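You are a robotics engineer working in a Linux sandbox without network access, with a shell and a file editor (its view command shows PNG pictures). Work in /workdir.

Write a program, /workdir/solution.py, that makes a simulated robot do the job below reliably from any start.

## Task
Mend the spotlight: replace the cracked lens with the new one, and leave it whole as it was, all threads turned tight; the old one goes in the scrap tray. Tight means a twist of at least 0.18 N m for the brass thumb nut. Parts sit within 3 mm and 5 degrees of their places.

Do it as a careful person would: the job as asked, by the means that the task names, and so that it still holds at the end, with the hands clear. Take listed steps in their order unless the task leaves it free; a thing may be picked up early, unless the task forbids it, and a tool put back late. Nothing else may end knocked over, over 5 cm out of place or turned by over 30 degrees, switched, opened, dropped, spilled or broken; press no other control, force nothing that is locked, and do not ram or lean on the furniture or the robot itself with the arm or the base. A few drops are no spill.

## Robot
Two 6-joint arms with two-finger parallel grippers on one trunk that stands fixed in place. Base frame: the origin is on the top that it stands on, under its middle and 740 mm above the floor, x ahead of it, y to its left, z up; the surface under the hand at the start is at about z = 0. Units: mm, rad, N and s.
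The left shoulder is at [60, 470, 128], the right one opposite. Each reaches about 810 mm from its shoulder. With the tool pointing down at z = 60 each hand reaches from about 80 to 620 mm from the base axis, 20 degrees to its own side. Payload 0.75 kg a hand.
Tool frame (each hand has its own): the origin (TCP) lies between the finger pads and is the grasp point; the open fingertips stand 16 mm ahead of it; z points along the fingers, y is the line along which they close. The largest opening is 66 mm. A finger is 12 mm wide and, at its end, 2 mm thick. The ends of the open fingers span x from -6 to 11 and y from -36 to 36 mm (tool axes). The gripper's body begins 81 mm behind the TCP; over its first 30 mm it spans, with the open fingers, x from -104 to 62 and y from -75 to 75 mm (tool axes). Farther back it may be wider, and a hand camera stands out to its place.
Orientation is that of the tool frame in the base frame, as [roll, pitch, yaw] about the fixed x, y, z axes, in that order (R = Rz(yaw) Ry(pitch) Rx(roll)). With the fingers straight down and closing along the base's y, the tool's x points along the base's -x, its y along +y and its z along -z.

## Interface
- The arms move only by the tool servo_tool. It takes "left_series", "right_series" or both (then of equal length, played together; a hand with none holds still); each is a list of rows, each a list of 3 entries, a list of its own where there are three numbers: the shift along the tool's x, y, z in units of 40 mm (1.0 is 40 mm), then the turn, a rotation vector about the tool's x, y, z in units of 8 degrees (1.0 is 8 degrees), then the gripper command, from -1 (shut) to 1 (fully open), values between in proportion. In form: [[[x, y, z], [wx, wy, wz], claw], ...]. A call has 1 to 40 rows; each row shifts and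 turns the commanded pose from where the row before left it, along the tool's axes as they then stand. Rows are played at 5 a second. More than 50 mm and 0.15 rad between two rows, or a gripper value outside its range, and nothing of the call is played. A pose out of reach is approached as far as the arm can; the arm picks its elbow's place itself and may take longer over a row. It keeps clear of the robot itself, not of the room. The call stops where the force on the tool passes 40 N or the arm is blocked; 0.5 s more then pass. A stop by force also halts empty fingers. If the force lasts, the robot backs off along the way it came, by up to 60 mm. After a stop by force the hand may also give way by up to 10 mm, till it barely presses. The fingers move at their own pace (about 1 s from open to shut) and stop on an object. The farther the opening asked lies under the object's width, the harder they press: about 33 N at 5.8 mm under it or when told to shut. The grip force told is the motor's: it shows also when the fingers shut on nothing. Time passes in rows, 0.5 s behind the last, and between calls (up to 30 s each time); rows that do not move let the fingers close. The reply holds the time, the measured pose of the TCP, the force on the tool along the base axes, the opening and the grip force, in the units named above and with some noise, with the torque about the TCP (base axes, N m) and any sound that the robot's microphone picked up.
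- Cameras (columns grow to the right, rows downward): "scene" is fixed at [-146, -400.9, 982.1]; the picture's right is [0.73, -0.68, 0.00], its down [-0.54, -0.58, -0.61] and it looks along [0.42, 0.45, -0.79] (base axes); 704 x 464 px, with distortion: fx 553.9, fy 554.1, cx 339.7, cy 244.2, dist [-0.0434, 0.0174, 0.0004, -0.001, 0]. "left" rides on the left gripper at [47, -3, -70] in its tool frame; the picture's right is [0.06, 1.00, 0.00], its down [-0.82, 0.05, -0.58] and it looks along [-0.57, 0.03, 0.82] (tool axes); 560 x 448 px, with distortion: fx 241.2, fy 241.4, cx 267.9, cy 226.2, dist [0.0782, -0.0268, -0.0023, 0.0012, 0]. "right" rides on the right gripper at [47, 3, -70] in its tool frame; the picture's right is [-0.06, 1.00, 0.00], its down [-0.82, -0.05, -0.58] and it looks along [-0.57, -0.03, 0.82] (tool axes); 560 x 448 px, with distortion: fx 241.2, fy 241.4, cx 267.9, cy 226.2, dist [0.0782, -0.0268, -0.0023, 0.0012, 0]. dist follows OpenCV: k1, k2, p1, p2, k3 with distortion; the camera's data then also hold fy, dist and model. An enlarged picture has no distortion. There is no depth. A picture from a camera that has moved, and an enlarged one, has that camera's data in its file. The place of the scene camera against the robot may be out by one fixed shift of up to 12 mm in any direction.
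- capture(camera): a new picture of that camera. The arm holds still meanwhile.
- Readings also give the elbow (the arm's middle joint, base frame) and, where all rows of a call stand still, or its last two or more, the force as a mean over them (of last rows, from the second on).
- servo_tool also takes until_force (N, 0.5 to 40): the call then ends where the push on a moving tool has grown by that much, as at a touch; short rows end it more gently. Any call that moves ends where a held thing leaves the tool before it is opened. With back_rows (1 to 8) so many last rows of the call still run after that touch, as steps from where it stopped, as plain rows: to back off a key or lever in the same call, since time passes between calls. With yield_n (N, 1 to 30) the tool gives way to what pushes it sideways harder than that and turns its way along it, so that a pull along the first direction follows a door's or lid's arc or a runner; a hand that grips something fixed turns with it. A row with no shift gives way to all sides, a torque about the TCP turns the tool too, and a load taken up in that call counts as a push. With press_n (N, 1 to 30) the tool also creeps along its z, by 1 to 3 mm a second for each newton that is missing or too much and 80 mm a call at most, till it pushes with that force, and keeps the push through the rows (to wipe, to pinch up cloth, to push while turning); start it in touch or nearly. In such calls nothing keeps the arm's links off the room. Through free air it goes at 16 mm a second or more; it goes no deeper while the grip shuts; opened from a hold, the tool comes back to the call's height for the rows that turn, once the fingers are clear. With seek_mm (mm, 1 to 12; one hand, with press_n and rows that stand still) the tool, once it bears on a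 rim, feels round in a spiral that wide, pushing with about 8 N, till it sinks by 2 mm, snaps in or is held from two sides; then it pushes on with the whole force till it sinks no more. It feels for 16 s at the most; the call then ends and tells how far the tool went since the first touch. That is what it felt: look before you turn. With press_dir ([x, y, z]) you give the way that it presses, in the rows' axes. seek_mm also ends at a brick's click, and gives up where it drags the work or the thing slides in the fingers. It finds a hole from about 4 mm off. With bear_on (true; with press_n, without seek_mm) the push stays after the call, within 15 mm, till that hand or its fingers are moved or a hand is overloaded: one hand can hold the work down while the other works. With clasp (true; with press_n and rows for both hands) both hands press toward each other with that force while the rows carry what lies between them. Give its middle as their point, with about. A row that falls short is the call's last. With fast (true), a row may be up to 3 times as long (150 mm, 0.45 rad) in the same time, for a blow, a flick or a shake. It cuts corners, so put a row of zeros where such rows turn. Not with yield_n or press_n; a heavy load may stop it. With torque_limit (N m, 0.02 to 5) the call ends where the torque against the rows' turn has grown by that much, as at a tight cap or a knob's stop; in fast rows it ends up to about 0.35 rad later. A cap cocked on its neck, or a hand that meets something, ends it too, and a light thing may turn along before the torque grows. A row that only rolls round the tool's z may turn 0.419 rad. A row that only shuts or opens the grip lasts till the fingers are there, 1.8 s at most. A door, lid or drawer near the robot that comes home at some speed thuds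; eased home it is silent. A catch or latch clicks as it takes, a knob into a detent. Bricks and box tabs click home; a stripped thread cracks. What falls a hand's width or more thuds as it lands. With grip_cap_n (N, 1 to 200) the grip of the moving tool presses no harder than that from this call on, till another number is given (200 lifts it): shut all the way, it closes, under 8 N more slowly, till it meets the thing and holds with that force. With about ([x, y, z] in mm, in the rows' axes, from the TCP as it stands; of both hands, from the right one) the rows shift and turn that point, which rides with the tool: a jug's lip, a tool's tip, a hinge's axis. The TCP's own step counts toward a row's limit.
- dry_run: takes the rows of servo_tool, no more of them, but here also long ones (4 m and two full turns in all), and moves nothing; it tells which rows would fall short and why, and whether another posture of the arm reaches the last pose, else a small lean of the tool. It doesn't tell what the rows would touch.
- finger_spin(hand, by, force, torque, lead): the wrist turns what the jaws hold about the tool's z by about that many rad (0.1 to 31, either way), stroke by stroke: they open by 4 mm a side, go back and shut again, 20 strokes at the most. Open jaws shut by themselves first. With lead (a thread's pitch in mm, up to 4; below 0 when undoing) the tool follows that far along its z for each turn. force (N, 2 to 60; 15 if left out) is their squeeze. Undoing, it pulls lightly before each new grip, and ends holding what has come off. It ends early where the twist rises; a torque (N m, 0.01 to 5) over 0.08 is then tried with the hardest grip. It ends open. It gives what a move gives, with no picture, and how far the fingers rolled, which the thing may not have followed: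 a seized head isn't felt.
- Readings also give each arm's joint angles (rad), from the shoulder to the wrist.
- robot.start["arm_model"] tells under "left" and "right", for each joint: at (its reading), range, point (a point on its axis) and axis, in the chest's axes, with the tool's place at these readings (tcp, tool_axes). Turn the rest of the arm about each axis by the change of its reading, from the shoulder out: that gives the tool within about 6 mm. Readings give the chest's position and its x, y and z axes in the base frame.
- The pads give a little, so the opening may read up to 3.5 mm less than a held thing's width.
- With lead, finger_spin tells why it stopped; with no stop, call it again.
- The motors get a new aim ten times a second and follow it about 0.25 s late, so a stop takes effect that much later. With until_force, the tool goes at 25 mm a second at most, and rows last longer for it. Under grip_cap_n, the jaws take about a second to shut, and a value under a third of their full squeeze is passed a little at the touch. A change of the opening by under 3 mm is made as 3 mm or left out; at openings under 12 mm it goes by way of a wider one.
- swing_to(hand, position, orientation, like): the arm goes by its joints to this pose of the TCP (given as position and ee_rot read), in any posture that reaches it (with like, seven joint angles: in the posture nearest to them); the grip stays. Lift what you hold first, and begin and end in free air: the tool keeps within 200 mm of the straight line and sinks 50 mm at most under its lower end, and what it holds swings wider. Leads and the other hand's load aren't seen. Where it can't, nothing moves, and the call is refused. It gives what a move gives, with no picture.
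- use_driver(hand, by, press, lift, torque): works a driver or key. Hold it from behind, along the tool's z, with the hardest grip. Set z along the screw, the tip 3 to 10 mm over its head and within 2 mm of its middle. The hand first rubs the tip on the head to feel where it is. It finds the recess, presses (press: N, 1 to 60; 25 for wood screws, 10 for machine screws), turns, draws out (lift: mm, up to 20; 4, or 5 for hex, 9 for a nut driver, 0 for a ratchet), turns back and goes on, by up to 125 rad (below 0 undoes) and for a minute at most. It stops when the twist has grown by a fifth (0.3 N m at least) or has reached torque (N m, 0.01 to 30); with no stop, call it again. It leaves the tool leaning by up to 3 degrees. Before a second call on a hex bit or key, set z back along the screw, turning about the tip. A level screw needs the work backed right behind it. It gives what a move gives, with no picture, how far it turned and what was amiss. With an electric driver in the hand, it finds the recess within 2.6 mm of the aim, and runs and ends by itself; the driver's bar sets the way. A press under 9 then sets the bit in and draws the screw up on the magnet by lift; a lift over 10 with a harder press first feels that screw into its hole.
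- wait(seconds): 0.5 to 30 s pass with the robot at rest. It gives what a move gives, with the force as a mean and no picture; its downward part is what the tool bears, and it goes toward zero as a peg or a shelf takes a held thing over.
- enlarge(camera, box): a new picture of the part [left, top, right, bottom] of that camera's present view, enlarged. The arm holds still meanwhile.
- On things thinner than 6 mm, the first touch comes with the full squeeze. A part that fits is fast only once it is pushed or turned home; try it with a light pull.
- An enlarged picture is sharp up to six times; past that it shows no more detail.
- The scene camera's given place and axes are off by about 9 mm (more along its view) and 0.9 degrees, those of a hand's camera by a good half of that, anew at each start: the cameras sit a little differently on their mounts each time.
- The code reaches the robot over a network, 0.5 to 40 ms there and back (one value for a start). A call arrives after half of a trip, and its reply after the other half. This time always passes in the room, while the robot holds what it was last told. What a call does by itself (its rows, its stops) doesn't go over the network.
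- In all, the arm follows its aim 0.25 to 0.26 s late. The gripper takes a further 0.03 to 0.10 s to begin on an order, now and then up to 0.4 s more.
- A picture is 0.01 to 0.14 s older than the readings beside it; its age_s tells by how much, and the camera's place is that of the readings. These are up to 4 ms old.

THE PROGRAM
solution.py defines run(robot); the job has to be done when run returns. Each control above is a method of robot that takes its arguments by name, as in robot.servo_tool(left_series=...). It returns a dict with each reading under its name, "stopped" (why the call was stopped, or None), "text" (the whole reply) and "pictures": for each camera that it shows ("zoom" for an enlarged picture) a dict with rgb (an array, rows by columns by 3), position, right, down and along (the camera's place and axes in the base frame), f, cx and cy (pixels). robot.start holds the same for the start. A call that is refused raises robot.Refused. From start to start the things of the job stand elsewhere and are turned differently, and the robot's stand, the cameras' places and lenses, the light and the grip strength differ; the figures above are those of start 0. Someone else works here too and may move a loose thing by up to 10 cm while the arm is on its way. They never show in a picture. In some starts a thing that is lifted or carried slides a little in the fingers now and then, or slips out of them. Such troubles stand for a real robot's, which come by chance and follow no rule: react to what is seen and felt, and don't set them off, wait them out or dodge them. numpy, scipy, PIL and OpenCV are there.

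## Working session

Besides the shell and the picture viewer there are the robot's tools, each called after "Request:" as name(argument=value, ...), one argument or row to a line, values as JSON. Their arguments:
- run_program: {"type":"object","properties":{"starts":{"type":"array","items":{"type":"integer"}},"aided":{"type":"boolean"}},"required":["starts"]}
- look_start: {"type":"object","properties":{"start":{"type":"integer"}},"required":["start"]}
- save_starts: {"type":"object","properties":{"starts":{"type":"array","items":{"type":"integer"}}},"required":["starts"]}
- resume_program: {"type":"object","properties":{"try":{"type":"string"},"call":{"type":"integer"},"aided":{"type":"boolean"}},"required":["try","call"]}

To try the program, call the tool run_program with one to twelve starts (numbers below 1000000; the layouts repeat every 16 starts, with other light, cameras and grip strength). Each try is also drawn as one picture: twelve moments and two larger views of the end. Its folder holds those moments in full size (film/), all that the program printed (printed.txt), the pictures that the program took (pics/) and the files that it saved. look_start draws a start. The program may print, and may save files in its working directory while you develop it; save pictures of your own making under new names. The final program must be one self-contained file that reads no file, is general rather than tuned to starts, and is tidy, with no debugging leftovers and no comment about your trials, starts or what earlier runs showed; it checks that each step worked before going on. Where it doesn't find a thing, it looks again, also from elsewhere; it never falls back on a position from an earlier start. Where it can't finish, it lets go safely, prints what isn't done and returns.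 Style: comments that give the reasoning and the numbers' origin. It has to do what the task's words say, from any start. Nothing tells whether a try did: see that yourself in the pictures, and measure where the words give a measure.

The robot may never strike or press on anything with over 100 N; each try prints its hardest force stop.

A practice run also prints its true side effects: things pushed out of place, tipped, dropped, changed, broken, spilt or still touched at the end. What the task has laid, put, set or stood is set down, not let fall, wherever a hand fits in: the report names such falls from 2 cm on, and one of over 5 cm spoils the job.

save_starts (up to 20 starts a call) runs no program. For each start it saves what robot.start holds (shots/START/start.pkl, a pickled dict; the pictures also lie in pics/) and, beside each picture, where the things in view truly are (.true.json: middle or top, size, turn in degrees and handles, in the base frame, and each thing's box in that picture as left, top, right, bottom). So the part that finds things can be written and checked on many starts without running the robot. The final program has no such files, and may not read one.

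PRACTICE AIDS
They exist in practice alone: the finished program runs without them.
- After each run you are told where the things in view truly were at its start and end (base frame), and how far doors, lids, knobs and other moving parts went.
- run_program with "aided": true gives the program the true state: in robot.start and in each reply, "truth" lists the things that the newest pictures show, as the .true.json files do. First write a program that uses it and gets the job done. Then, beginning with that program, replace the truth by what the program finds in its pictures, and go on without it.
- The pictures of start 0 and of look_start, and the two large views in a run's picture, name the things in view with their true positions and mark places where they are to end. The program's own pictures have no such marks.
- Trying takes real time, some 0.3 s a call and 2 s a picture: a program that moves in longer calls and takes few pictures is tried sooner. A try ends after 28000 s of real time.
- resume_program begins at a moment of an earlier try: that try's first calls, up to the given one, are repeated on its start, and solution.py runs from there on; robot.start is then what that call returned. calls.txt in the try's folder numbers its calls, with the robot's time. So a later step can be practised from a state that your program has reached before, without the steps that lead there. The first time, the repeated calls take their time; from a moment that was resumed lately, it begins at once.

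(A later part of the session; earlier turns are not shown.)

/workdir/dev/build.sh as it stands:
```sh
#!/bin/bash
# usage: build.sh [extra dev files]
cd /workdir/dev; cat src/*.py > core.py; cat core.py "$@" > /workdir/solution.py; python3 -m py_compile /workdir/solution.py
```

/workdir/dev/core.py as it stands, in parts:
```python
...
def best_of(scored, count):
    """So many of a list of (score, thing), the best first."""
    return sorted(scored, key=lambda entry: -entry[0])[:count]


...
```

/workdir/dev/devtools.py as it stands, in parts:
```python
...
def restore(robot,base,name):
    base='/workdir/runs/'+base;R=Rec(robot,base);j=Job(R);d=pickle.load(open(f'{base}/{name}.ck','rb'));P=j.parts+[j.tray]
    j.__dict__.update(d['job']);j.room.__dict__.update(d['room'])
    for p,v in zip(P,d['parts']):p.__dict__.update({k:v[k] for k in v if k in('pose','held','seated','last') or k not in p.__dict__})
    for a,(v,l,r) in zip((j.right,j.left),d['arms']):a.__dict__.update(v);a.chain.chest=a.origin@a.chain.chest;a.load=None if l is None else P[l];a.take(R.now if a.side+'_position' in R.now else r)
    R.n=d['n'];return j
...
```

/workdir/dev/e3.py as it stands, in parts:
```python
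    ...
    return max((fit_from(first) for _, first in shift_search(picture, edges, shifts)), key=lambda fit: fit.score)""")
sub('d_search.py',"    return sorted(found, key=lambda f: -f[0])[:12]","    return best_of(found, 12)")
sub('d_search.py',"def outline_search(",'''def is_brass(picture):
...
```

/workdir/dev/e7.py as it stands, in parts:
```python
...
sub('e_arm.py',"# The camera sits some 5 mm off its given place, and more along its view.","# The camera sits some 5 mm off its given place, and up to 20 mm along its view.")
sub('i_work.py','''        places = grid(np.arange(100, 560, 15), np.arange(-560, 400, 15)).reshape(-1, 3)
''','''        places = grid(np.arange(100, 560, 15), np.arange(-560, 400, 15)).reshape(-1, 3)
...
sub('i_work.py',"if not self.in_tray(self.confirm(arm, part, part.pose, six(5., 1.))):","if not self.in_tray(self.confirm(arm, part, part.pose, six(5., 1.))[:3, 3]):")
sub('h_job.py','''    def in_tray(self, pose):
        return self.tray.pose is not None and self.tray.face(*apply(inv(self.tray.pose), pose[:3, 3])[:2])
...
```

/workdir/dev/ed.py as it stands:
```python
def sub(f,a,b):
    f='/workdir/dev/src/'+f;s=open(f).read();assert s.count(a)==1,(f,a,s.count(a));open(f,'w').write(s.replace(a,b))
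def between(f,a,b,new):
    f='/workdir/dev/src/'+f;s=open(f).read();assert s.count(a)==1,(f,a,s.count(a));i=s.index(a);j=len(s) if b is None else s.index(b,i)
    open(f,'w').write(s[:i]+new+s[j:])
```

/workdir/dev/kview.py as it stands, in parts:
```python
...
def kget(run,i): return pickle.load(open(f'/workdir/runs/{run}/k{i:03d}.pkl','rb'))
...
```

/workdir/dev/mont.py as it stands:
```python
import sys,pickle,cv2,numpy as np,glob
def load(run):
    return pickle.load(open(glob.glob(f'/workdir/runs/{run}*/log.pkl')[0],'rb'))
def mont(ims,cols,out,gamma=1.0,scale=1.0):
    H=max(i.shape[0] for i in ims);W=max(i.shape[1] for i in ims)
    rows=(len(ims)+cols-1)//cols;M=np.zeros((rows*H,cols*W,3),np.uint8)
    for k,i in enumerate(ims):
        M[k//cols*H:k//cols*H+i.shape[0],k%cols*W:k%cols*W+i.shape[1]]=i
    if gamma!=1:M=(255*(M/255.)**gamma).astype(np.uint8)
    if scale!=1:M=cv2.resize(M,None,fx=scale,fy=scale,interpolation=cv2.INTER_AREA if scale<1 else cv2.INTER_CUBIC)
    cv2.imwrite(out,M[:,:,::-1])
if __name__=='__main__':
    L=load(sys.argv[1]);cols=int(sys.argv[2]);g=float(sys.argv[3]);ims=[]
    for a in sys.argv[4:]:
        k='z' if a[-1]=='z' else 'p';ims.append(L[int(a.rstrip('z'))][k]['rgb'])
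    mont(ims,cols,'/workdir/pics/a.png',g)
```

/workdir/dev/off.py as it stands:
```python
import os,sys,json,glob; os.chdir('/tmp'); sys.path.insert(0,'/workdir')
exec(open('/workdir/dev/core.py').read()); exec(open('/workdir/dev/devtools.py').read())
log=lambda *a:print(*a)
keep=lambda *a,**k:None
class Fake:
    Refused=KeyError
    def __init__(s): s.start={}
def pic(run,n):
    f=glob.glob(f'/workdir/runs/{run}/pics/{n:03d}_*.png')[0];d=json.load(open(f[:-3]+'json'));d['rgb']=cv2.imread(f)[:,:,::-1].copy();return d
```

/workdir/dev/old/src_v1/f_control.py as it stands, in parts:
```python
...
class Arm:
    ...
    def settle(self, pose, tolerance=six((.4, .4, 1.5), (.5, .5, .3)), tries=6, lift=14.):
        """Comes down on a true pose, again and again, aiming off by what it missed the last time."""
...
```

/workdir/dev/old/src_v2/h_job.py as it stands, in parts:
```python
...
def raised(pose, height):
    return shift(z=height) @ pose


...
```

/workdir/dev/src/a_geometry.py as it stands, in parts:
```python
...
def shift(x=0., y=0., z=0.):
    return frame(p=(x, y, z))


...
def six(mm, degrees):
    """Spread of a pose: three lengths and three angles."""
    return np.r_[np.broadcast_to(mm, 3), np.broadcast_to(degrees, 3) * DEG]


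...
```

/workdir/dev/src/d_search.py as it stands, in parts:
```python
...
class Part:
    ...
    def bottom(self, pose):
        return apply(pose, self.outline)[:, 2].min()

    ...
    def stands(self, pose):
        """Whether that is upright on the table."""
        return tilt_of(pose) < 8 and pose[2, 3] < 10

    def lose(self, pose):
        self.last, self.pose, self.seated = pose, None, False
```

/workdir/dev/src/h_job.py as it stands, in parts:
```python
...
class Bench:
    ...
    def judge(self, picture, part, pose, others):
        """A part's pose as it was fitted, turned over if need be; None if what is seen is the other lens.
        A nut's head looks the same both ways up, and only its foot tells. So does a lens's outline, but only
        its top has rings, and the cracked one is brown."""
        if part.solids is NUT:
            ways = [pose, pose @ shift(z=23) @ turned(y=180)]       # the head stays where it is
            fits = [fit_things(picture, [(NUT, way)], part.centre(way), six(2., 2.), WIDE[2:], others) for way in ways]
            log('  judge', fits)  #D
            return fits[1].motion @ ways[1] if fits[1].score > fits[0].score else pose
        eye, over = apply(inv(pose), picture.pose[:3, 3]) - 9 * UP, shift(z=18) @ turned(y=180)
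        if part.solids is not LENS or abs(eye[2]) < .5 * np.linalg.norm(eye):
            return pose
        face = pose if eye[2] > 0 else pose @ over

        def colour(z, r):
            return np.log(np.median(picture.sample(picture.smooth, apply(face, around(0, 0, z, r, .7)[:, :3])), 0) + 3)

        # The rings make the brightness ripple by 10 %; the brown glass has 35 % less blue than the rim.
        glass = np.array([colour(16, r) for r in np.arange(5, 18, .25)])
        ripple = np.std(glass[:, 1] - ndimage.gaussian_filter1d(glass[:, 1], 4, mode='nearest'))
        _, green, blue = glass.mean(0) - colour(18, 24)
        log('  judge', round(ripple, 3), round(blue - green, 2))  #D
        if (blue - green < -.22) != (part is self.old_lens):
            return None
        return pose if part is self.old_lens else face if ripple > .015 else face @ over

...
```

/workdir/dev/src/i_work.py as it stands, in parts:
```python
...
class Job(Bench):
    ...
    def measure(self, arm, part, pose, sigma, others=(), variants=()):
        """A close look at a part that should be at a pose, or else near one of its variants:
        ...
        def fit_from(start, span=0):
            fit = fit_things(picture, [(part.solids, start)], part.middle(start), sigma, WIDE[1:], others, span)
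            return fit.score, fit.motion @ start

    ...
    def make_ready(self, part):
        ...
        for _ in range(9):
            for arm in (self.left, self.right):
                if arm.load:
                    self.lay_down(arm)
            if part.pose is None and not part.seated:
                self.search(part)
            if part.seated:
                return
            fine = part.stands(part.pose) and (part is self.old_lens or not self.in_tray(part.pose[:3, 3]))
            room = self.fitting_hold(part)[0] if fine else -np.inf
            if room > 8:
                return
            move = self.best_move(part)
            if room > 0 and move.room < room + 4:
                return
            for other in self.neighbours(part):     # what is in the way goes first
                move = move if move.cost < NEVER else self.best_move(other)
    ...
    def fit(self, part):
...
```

View /workdir/pics/a.png

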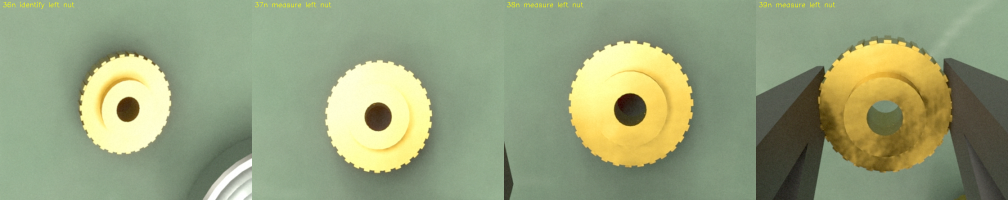

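```bash
cd /workdir/dev; cat > e8.py <<'E'
from ed import *
sub('h_job.py','''            return fits[1].motion @ ways[1] if fits[1].score > fits[0].score else pose
''','''            # The foot's edges are brass on brass and faint, so it also counts how many edges are explained.
            same, other = (fit.score * fit.count ** .85 for fit in fits)
            return fits[1].motion @ ways[1] if other > same else pose
''')
sub('i_work.py','''            fine = part.stands(part.pose) and''','''            part.settle()
            fine = part.stands(part.pose) and''')
sub('d_search.py','''    def lose(self, pose):''','''    def settle(self):
        """A picture tells distance only to a few mm, so what is about as low as the table lies on it."""
        if self.bottom(self.pose) < 7:
            self.pose = raised(self.pose, -self.bottom(self.pose))

    def lose(self, pose):''')
E
python3 e8.py; ./build.sh devtools.py
```

```text
(no output)
```

Request:
run_program(
  starts=[67,68,69,70,76,77,78,79,80,81,82,83],
)

```text
start 67: the program ran to its end; ended at 776 s after 479 calls; force stops 0; side effects: none; picture: runs/033_start67/film.png
truly, at the start (base frame, mm): new lens middle [144.0, -21.0, 9.0], turned -130.0 degrees; lens retainer middle [290.0, -80.0, 137.0], turned -90.0 degrees; light shade middle [290.0, -80.0, 174.0], turned -90.0 degrees; brass thumb nut middle [290.0, -20.0, 160.0], turned -90.0 degrees; brass thumb nut middle [290.0, -140.0, 160.0], turned -90.0 degrees; cracked lens middle [290.0, -80.0, 134.0], turned -90.0 degrees; scrap tray top [247.0, -292.0, 4.0], turned -96.0 degrees; scrap tray middle [247.0, -292.0, 15.0], turned -96.0 degrees; leaflet middle [461.0, 282.0, 133.0], turned -94.0 degrees; stopwatch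 middle [160.0, 340.0, 9.0], turned -78.0 degrees
truly, at the end (base frame, mm): new lens middle [290.0, -80.0, 134.0], turned 154.0 degrees; lens retainer middle [290.0, -79.0, 137.0], turned -90.0 degrees; light shade middle [289.0, -79.0, 174.0], turned -90.0 degrees; brass thumb nut middle [290.0, -20.0, 161.0], turned 50.0 degrees; brass thumb nut middle [290.0, -140.0, 161.0], turned -36.0 degrees; cracked lens middle [240.0, -293.0, 13.0], turned -75.0 degrees; scrap tray top [247.0, -292.0, 4.0], turned -96.0 degrees; scrap tray middle [247.0, -292.0, 15.0], turned -96.0 degrees; leaflet middle [461.0, 282.0, 133.0], turned -94.0 degrees; stopwatch middle [160.0, 340.0, 9.0], turned -78.0 degrees
The spotlight is mended.

start 68: the program ran to its end; ended at 770 s after 496 calls; force stops 0; side effects: none; picture: runs/033_start68/film.png
truly, at the start (base frame, mm): new lens middle [168.0, 29.0, 9.0], turned 120.0 degrees; lens retainer middle [290.0, -80.0, 137.0], turned -90.0 degrees; light shade middle [290.0, -80.0, 174.0], turned -90.0 degrees; brass thumb nut middle [290.0, -20.0, 160.0], turned -90.0 degrees; brass thumb nut middle [290.0, -140.0, 160.0], turned -90.0 degrees; cracked lens middle [290.0, -80.0, 134.0], turned -90.0 degrees; scrap tray top [386.0, -383.0, 4.0], turned -103.0 degrees; leaflet middle [497.0, 292.0, 133.0], turned -110.0 degrees; scrap tray middle [386.0, -383.0, 15.0], turned -103.0 degrees; stopwatch middle [160.0, 340.0, 9.0], turned -78.0 degrees
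truly, at the end (base frame, mm): new lens middle [290.0, -81.0, 134.0], turned 4.0 degrees; lens retainer middle [290.0, -80.0, 137.0], turned -89.0 degrees; light shade middle [291.0, -79.0, 174.0], turned -90.0 degrees; brass thumb nut middle [290.0, -20.0, 161.0], turned 91.0 degrees; brass thumb nut middle [290.0, -140.0, 161.0], turned 122.0 degrees; cracked lens middle [383.0, -383.0, 13.0], turned -74.0 degrees; scrap tray top [386.0, -383.0, 4.0], turned -103.0 degrees; leaflet middle [497.0, 292.0, 133.0], turned -110.0 degrees; scrap tray middle [386.0, -383.0, 15.0], turned -103.0 degrees; stopwatch middle [160.0, 340.0, 9.0], turned -78.0 degrees
The spotlight is mended.

start 69: the program ran to its end; ended at 796 s after 505 calls; force stops 0; side effects: none; picture: runs/033_start69/film.png
truly, at the start (base frame, mm): new lens middle [246.0, -220.0, 9.0], turned -28.0 degrees; lens retainer middle [290.0, -80.0, 137.0], turned -90.0 degrees; light shade middle [290.0, -80.0, 174.0], turned -90.0 degrees; brass thumb nut middle [290.0, -20.0, 160.0], turned -90.0 degrees; brass thumb nut middle [290.0, -140.0, 160.0], turned -90.0 degrees; cracked lens middle [290.0, -80.0, 134.0], turned -90.0 degrees; scrap tray top [490.0, -336.0, 4.0], turned -87.0 degrees; leaflet middle [449.0, 315.0, 133.0], turned -89.0 degrees; stopwatch middle [160.0, 340.0, 9.0], turned -78.0 degrees; scrap tray middle [490.0, -336.0, 15.0], turned -87.0 degrees
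truly, at the end (base frame, mm): new lens middle [290.0, -79.0, 134.0], turned -57.0 degrees; lens retainer middle [290.0, -81.0, 137.0], turned -90.0 degrees; light shade middle [289.0, -81.0, 174.0], turned -90.0 degrees; brass thumb nut middle [290.0, -20.0, 161.0], turned 137.0 degrees; brass thumb nut middle [290.0, -140.0, 161.0], turned 98.0 degrees; cracked lens middle [487.0, -338.0, 13.0], turned 60.0 degrees; scrap tray top [490.0, -336.0, 4.0], turned -87.0 degrees; leaflet middle [449.0, 315.0, 133.0], turned -89.0 degrees; stopwatch middle [160.0, 340.0, 9.0], turned -78.0 degrees; scrap tray middle [490.0, -336.0, 15.0], turned -87.0 degrees
The spotlight is mended.

start 70: the program ran to its end; ended at 828 s after 517 calls; force stops 0; side effects: none; picture: runs/033_start70/film.png
truly, at the start (base frame, mm): new lens middle [175.0, -58.0, 9.0], turned 95.0 degrees; lens retainer middle [290.0, -80.0, 137.0], turned -90.0 degrees; light shade middle [290.0, -80.0, 174.0], turned -90.0 degrees; brass thumb nut middle [290.0, -20.0, 160.0], turned -90.0 degrees; brass thumb nut middle [290.0, -140.0, 160.0], turned -90.0 degrees; cracked lens middle [290.0, -80.0, 134.0], turned -90.0 degrees; scrap tray top [377.0, -350.0, 4.0], turned -95.0 degrees; scrap tray middle [377.0, -350.0, 15.0], turned -95.0 degrees; stopwatch middle [160.0, 340.0, 9.0], turned -78.0 degrees
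truly, at the end (base frame, mm): new lens middle [289.0, -80.0, 134.0], turned -55.0 degrees; lens retainer middle [290.0, -80.0, 137.0], turned -89.0 degrees; light shade middle [290.0, -80.0, 174.0], turned -90.0 degrees; brass thumb nut middle [290.0, -20.0, 161.0], turned 82.0 degrees; brass thumb nut middle [290.0, -140.0, 161.0], turned 109.0 degrees; cracked lens middle [378.0, -348.0, 13.0], turned -74.0 degrees; scrap tray top [377.0, -350.0, 4.0], turned -95.0 degrees; scrap tray middle [377.0, -350.0, 15.0], turned -95.0 degrees; stopwatch middle [160.0, 340.0, 9.0], turned -78.0 degrees
Trying again: the right nut has slid in the fingers.
The spotlight is mended.

start 76: the program ran to its end; ended at 904 s after 586 calls; force stops 0; side effects: none; picture: runs/033_start76/film.png
truly, at the start (base frame, mm): new lens middle [342.0, 68.0, 9.0], turned -11.0 degrees; lens retainer middle [290.0, -80.0, 137.0], turned -90.0 degrees; light shade middle [290.0, -80.0, 174.0], turned -90.0 degrees; brass thumb nut middle [290.0, -20.0, 160.0], turned -90.0 degrees; brass thumb nut middle [290.0, -140.0, 160.0], turned -90.0 degrees; cracked lens middle [290.0, -80.0, 134.0], turned -90.0 degrees; scrap tray top [411.0, -340.0, 4.0], turned -72.0 degrees; scrap tray middle [411.0, -340.0, 15.0], turned -72.0 degrees; stopwatch middle [160.0, 340.0, 9.0], turned -78.0 degrees
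truly, at the end (base frame, mm): new lens middle [291.0, -80.0, 134.0], turned 107.0 degrees; lens retainer middle [290.0, -79.0, 137.0], turned -90.0 degrees; light shade middle [290.0, -79.0, 174.0], turned -90.0 degrees; brass thumb nut middle [290.0, -20.0, 161.0], turned 10.0 degrees; brass thumb nut middle [290.0, -140.0, 161.0], turned 119.0 degrees; cracked lens middle [412.0, -341.0, 13.0], turned -45.0 degrees; scrap tray top [411.0, -340.0, 4.0], turned -72.0 degrees; scrap tray middle [411.0, -340.0, 15.0], turned -72.0 degrees; stopwatch middle [160.0, 340.0, 9.0], turned -78.0 degrees
The spotlight is mended.

start 77: the program ran to its end; ended at 781 s after 491 calls; force stops 0; side effects: none; picture: runs/033_start77/film.png
truly, at the start (base frame, mm): new lens middle [238.0, 46.0, 9.0], turned -156.0 degrees; lens retainer middle [290.0, -80.0, 137.0], turned -90.0 degrees; light shade middle [290.0, -80.0, 174.0], turned -90.0 degrees; brass thumb nut middle [290.0, -20.0, 160.0], turned -90.0 degrees; brass thumb nut middle [290.0, -140.0, 160.0], turned -90.0 degrees; cracked lens middle [290.0, -80.0, 134.0], turned -90.0 degrees; scrap tray top [355.0, -311.0, 4.0], turned -123.0 degrees; leaflet middle [508.0, 306.0, 133.0], turned -89.0 degrees; scrap tray middle [355.0, -311.0, 15.0], turned -123.0 degrees; stopwatch middle [160.0, 340.0, 9.0], turned -78.0 degrees
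truly, at the end (base frame, mm): new lens middle [290.0, -80.0, 134.0], turned 69.0 degrees; lens retainer middle [291.0, -81.0, 137.0], turned -90.0 degrees; light shade middle [289.0, -79.0, 174.0], turned -90.0 degrees; brass thumb nut middle [290.0, -20.0, 161.0], turned 122.0 degrees; brass thumb nut middle [290.0, -140.0, 161.0], turned 122.0 degrees; cracked lens middle [355.0, -311.0, 13.0], turned -90.0 degrees; scrap tray top [355.0, -311.0, 4.0], turned -123.0 degrees; scrap tray middle [355.0, -311.0, 15.0], turned -123.0 degrees; leaflet middle [508.0, 306.0, 133.0], turned -89.0 degrees; stopwatch middle [160.0, 340.0, 9.0], turned -78.0 degrees
The spotlight is mended.

start 78: the program ran to its end; ended at 771 s after 480 calls; force stops 0; side effects: none; picture: runs/033_start78/film.png
truly, at the start (base frame, mm): new lens middle [191.0, -4.0, 9.0], turned 142.0 degrees; lens retainer middle [290.0, -80.0, 137.0], turned -90.0 degrees; light shade middle [290.0, -80.0, 174.0], turned -90.0 degrees; brass thumb nut middle [290.0, -20.0, 160.0], turned -90.0 degrees; brass thumb nut middle [290.0, -140.0, 160.0], turned -90.0 degrees; cracked lens middle [290.0, -80.0, 134.0], turned -90.0 degrees; scrap tray top [462.0, -259.0, 4.0], turned -108.0 degrees; stopwatch middle [160.0, 340.0, 9.0], turned -78.0 degrees; scrap tray middle [462.0, -259.0, 15.0], turned -108.0 degrees
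truly, at the end (base frame, mm): new lens middle [291.0, -81.0, 134.0], turned -53.0 degrees; lens retainer middle [290.0, -79.0, 137.0], turned -90.0 degrees; light shade middle [291.0, -80.0, 174.0], turned -90.0 degrees; brass thumb nut middle [290.0, -20.0, 161.0], turned 132.0 degrees; brass thumb nut middle [290.0, -140.0, 161.0], turned 116.0 degrees; cracked lens middle [463.0, -259.0, 13.0], turned -76.0 degrees; scrap tray top [462.0, -259.0, 4.0], turned -108.0 degrees; stopwatch middle [160.0, 340.0, 9.0], turned -78.0 degrees; scrap tray middle [462.0, -259.0, 15.0], turned -108.0 degrees
The spotlight is mended.

start 79: the program ran to its end; ended at 916 s after 591 calls; force stops 0; side effects: none; picture: runs/033_start79/film.png
truly, at the start (base frame, mm): new lens middle [374.0, 43.0, 9.0], turned -86.0 degrees; lens retainer middle [290.0, -80.0, 137.0], turned -90.0 degrees; light shade middle [290.0, -80.0, 174.0], turned -90.0 degrees; brass thumb nut middle [290.0, -20.0, 160.0], turned -90.0 degrees; brass thumb nut middle [290.0, -140.0, 160.0], turned -90.0 degrees; cracked lens middle [290.0, -80.0, 134.0], turned -90.0 degrees; scrap tray top [250.0, -302.0, 4.0], turned -123.0 degrees; scrap tray middle [250.0, -302.0, 15.0], turned -123.0 degrees; stopwatch middle [160.0, 340.0, 9.0], turned -78.0 degrees; leaflet middle [547.0, 313.0, 133.0], turned -91.0 degrees
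truly, at the end (base frame, mm): new lens middle [291.0, -80.0, 134.0], turned -25.0 degrees; lens retainer middle [290.0, -81.0, 137.0], turned -89.0 degrees; light shade middle [289.0, -80.0, 174.0], turned -90.0 degrees; brass thumb nut middle [290.0, -20.0, 161.0], turned 47.0 degrees; brass thumb nut middle [290.0, -140.0, 161.0], turned 124.0 degrees; cracked lens middle [249.0, -293.0, 13.0], turned -104.0 degrees; scrap tray top [250.0, -302.0, 4.0], turned -123.0 degrees; scrap tray middle [250.0, -302.0, 15.0], turned -123.0 degrees; stopwatch middle [160.0, 340.0, 9.0], turned -78.0 degrees; leaflet middle [547.0, 313.0, 133.0], turned -91.0 degrees
Trying again: the new lens is not where it was.
The spotlight is mended.

start 80: the program ran to its end; ended at 905 s after 567 calls; force stops 0; side effects: none; picture: runs/033_start80/film.png
truly, at the start (base frame, mm): new lens middle [325.0, 163.0, 9.0], turned 29.0 degrees; lens retainer middle [240.0, -80.0, 137.0], turned -90.0 degrees; light shade middle [240.0, -80.0, 174.0], turned -90.0 degrees; brass thumb nut middle [240.0, -20.0, 160.0], turned -90.0 degrees; brass thumb nut middle [240.0, -140.0, 160.0], turned -90.0 degrees; cracked lens middle [240.0, -80.0, 134.0], turned -90.0 degrees; scrap tray top [318.0, -257.0, 4.0], turned -119.0 degrees; scrap tray middle [318.0, -257.0, 15.0], turned -119.0 degrees; stopwatch middle [110.0, 340.0, 9.0], turned -78.0 degrees; leaflet middle [523.0, 193.0, 133.0], turned -87.0 degrees
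truly, at the end (base frame, mm): new lens middle [240.0, -81.0, 134.0], turned 119.0 degrees; lens retainer middle [240.0, -79.0, 137.0], turned -90.0 degrees; light shade middle [239.0, -80.0, 174.0], turned -90.0 degrees; brass thumb nut middle [240.0, -20.0, 161.0], turned 120.0 degrees; brass thumb nut middle [240.0, -140.0, 161.0], turned 117.0 degrees; cracked lens middle [315.0, -258.0, 13.0], turned -90.0 degrees; scrap tray top [318.0, -257.0, 4.0], turned -119.0 degrees; scrap tray middle [318.0, -257.0, 15.0], turned -119.0 degrees; stopwatch middle [110.0, 340.0, 9.0], turned -78.0 degrees; leaflet middle [523.0, 193.0, 133.0], turned -87.0 degrees
The spotlight is mended.

start 81: the program ran to its end; ended at 811 s after 520 calls; force stops 0; side effects: none; picture: runs/033_start81/film.png
truly, at the start (base frame, mm): new lens middle [295.0, 115.0, 9.0], turned -91.0 degrees; lens retainer middle [290.0, -80.0, 137.0], turned -90.0 degrees; light shade middle [290.0, -80.0, 174.0], turned -90.0 degrees; brass thumb nut middle [290.0, -20.0, 160.0], turned -90.0 degrees; brass thumb nut middle [290.0, -140.0, 160.0], turned -90.0 degrees; cracked lens middle [290.0, -80.0, 134.0], turned -90.0 degrees; scrap tray top [466.0, -253.0, 4.0], turned -115.0 degrees; scrap tray middle [466.0, -253.0, 15.0], turned -115.0 degrees
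truly, at the end (base frame, mm): new lens middle [290.0, -80.0, 134.0], turned 25.0 degrees; lens retainer middle [291.0, -80.0, 137.0], turned -90.0 degrees; light shade middle [289.0, -79.0, 174.0], turned -90.0 degrees; brass thumb nut middle [290.0, -20.0, 161.0], turned 122.0 degrees; brass thumb nut middle [290.0, -140.0, 161.0], turned 142.0 degrees; cracked lens middle [467.0, -254.0, 13.0], turned -90.0 degrees; scrap tray top [466.0, -253.0, 4.0], turned -115.0 degrees; scrap tray middle [466.0, -253.0, 15.0], turned -115.0 degrees
The spotlight is mended.

start 82: the program ran to its end; ended at 788 s after 487 calls; force stops 0; side effects: none; picture: runs/033_start82/film.png
truly, at the start (base frame, mm): new lens middle [154.0, -2.0, 9.0], turned 41.0 degrees; lens retainer middle [290.0, -80.0, 137.0], turned -90.0 degrees; light shade middle [290.0, -80.0, 174.0], turned -90.0 degrees; brass thumb nut middle [290.0, -20.0, 160.0], turned -90.0 degrees; brass thumb nut middle [290.0, -140.0, 160.0], turned -90.0 degrees; cracked lens middle [290.0, -80.0, 134.0], turned -90.0 degrees; scrap tray top [449.0, -336.0, 4.0], turned -99.0 degrees; scrap tray middle [449.0, -336.0, 15.0], turned -99.0 degrees; stopwatch middle [160.0, 340.0, 9.0], turned -78.0 degrees; leaflet middle [555.0, 238.0, 133.0], turned -110.0 degrees
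truly, at the end (base frame, mm): new lens middle [290.0, -81.0, 134.0], turned -5.0 degrees; lens retainer middle [289.0, -80.0, 137.0], turned -90.0 degrees; light shade middle [290.0, -80.0, 174.0], turned -90.0 degrees; brass thumb nut middle [290.0, -20.0, 161.0], turned 106.0 degrees; brass thumb nut middle [290.0, -140.0, 161.0], turned 115.0 degrees; cracked lens middle [450.0, -338.0, 13.0], turned -75.0 degrees; scrap tray top [449.0, -336.0, 4.0], turned -99.0 degrees; scrap tray middle [449.0, -336.0, 15.0], turned -99.0 degrees; stopwatch middle [160.0, 340.0, 9.0], turned -78.0 degrees; leaflet middle [555.0, 238.0, 133.0], turned -110.0 degrees
The spotlight is mended.

start 83: the program ran to its end; ended at 863 s after 548 calls; force stops 0; side effects: none; picture: runs/033_start83/film.png
truly, at the start (base frame, mm): new lens middle [144.0, -21.0, 9.0], turned -130.0 degrees; lens retainer middle [290.0, -80.0, 137.0], turned -90.0 degrees; light shade middle [290.0, -80.0, 174.0], turned -90.0 degrees; brass thumb nut middle [290.0, -20.0, 160.0], turned -90.0 degrees; brass thumb nut middle [290.0, -140.0, 160.0], turned -90.0 degrees; cracked lens middle [290.0, -80.0, 134.0], turned -90.0 degrees; scrap tray top [247.0, -292.0, 4.0], turned -96.0 degrees; scrap tray middle [247.0, -292.0, 15.0], turned -96.0 degrees; leaflet middle [461.0, 282.0, 133.0], turned -94.0 degrees
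truly, at the end (base frame, mm): new lens middle [291.0, -80.0, 134.0], turned 178.0 degrees; lens retainer middle [289.0, -80.0, 137.0], turned -90.0 degrees; light shade middle [290.0, -79.0, 174.0], turned -90.0 degrees; brass thumb nut middle [290.0, -20.0, 161.0], turned -6.0 degrees; brass thumb nut middle [290.0, -140.0, 161.0], turned 118.0 degrees; cracked lens middle [242.0, -294.0, 13.0], turned -91.0 degrees; scrap tray top [247.0, -292.0, 4.0], turned -96.0 degrees; scrap tray middle [247.0, -292.0, 15.0], turned -96.0 degrees; leaflet middle [461.0, 282.0, 133.0], turned -94.0 degrees
Trying again: the cracked lens is not where it was.
Trying again: the new lens is not where it was.
The spotlight is mended.
```

```bash
cd /workdir/dev; grep -B9 -A12 "MISHAP the cracked" ../runs/033_start83/log.txt | grep -v "sink\|travel" | cut -c1-170;  grep -B4 "MISHAP" ../runs/033_start70/log.txt | cut -c1-150; for r in ../runs/03[23]*; do awk '/twist/{l=$0} /sunk/{if(l){n=split(l,a,"]");m=split(a[2],b," ");printf "%s ",b[m];l="";s=$0; sub(/.*sunk /,"",s); printf "(%s) ",substr(s,1,4)}}' $r/log.txt; echo -n "| "; done
```

```text
[ 221  362.5]   down cracked lens [ 1.95  1.91  0.43  0.11  0.06 -0.42] tilt 0
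[ 227  369.3]   tray 0.77 0.95 [ 246.23 -289.49]
[ 229  370.7]   measure cracked lens 0.51 8 [ 0.06 -0.33 -5.63 -3.52  2.97  0.  ]
[ 229  370.7]       pic 22 measure cracked lens
[ 229  370.7] MISHAP the cracked lens is not where it was
[ 235  375.7] scene fit(0.74 n557) [12.76  1.3   3.2 ]
[ 235  375.7]       pic 23 scene
[ 240  380.7]   identify cracked lens 25 [(0.89, 235, 0, [-0.8, 0.4]), (0.3, 240, 90, [-1.5, 0.0]), (0.3, 235, 90, [0.6, 0.3]), (0.29, 301, 90, [1.0, 1.4])] [ 243.41 -288
[ 240  380.7]       pic 24 identify cracked lens
[ 240  380.7]   judge 0.148 -0.47
[ 240  380.7]   grip cracked lens room 22 roll 0.26 lean 0
[ 240  380.7]   grip cracked lens room 22 roll 0.26 lean 0
[ 244  387.5]   measure cracked lens 0.92 8 [ 1.11  0.73  4.06  0.17 -0.08 -0.09]
[ 244  387.5]       pic 25 measure cracked lens
[ 244  387.5]   judge 0.157 -0.44
[ 358  532.2]   measure right nut 0.91 98 [ 3.11  1.23 -0.23 -0.02  6.37  0.23]
[ 358  532.2]       pic 40 measure right nut
[ 358  532.2]   judge [fit(0.91 n42), fit(0.41 n64)]
[ 358  532.2]   held [-1.05  0.01 21.57] tilt 6.1 w 22.8
[ 358  532.2] MISHAP the right nut has slid in the fingers
0.31 (5.99) 0.3 (6.01) | 0.31 (6.02) 0.3 (6.06) | 0.3 (6.07) 0.33 (6.11) | | 0.3 (6.06) | | | 0.3 (6.06) 0.29 (5.98) | 0.33 (6.10) 0.31 (6.07) | 0.39 (6.21) 0.33 (6.07) | 0.39 (6.03) 0.31 (6.10) | 0.33 (6.07) 0.35 (6.12) | 0.32 (5.99) 0.41 (6.27) | 0.33 (6.07) 0.31 (6.03) | 0.3 (6.01) 0.3 (6.02) | 0.31 (6.11) 0.45 (6.18) | 0.32 (6.08) 0.41 (6.26) | 0.35 (6.07) 0.3 (6.06) | 0.35 (6.08) 0.37 (6.04) | 0.3 (6.07) 0.34 (6.03) | 0.33 (6.09) 0.31 (6.07) | 0.29 (6.00) 0.31 (6.06) | 0.39 (6.22) 0.32 (6.11) | 0.29 (6.08) 0.44 (6.42) | 
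```

```bash
cd /workdir/dev; cat ../runs/03[23]*/log.txt | grep -o "heard: [a-z ,]*" | sort | uniq -c; cat ../runs/03[23]*/log.txt | grep "  measure " | sed 's/.*  measure //; s/ \[.*//' | awk '{n=$(NF-1); k=$1" "$2; if(NF==3)k=$1; gsub(/(left|right) /,"",k); c[k]++; if(n<.65)l[k]=l[k]" "n} END{for(k in c)print k,c[k],l[k]}'; python3 kview.py 033_start83 2 22 24
```

```text
      3 heard: thud 
nut 248  0.0 0.61 0.58 0.63
new lens 117  0.07 0.12
retainer 130 
cracked lens 98  0.51
shade 132 
```

View /workdir/pics/a.png

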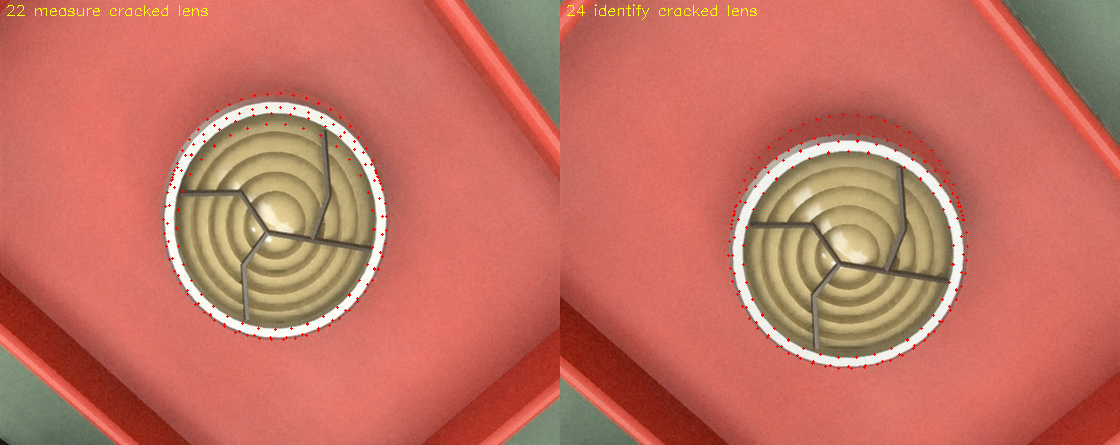

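```bash
cd /workdir/dev; cat > e9.py <<'E'
from ed import *
between('i_work.py','        # Rings that lie close together','        score, seen = best_of(fits, 1)[0]\n        log(\'  measure','''        # Rings that lie close together can be taken for each other, so the fit sets out from several distances.
        starts = [shift(*(away * mm / np.linalg.norm(away))) @ pose for mm in (0, 3.5, -3.5, 7, -7)]
        fits = [fit_from(start) for start in starts[:3 if part.round else 1]]
        if best_of(fits, 1)[0][0] < .65:
            fits += [fit_from(start, 70) for start in (*starts, *variants)]
            fits += [fit_from(seen) for _, seen in best_of(fits, 6)]
''')
E
python3 e9.py; ./build.sh devtools.py; cat > t46.py <<'E'
exec(open('/workdir/dev/off.py').read())
sys.path.insert(0,'/workdir/dev');import kview,time
def K(run,i):
    d=kview.kget(run,i);p=kview.pic(d);p.__class__=Picture;return d,p
def SS(l): return [(globals()[n],p) for n,p in l]
j=restore(Fake(),'033_start83','s6');d,p=K('033_start83',22)
j.right.look=lambda *a:p
j.measure(j.right,j.old_lens,d['guess'],six(5.,1.),SS(d['others']))
E
python3 t46.py; ./build.sh devtools.py y5.py
```

```text
  measure cracked lens 0.91 14 [-1.79 -1.88 -0.43 -0.13 -0.08 -0.02]
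  judge 0.147 -0.46
```

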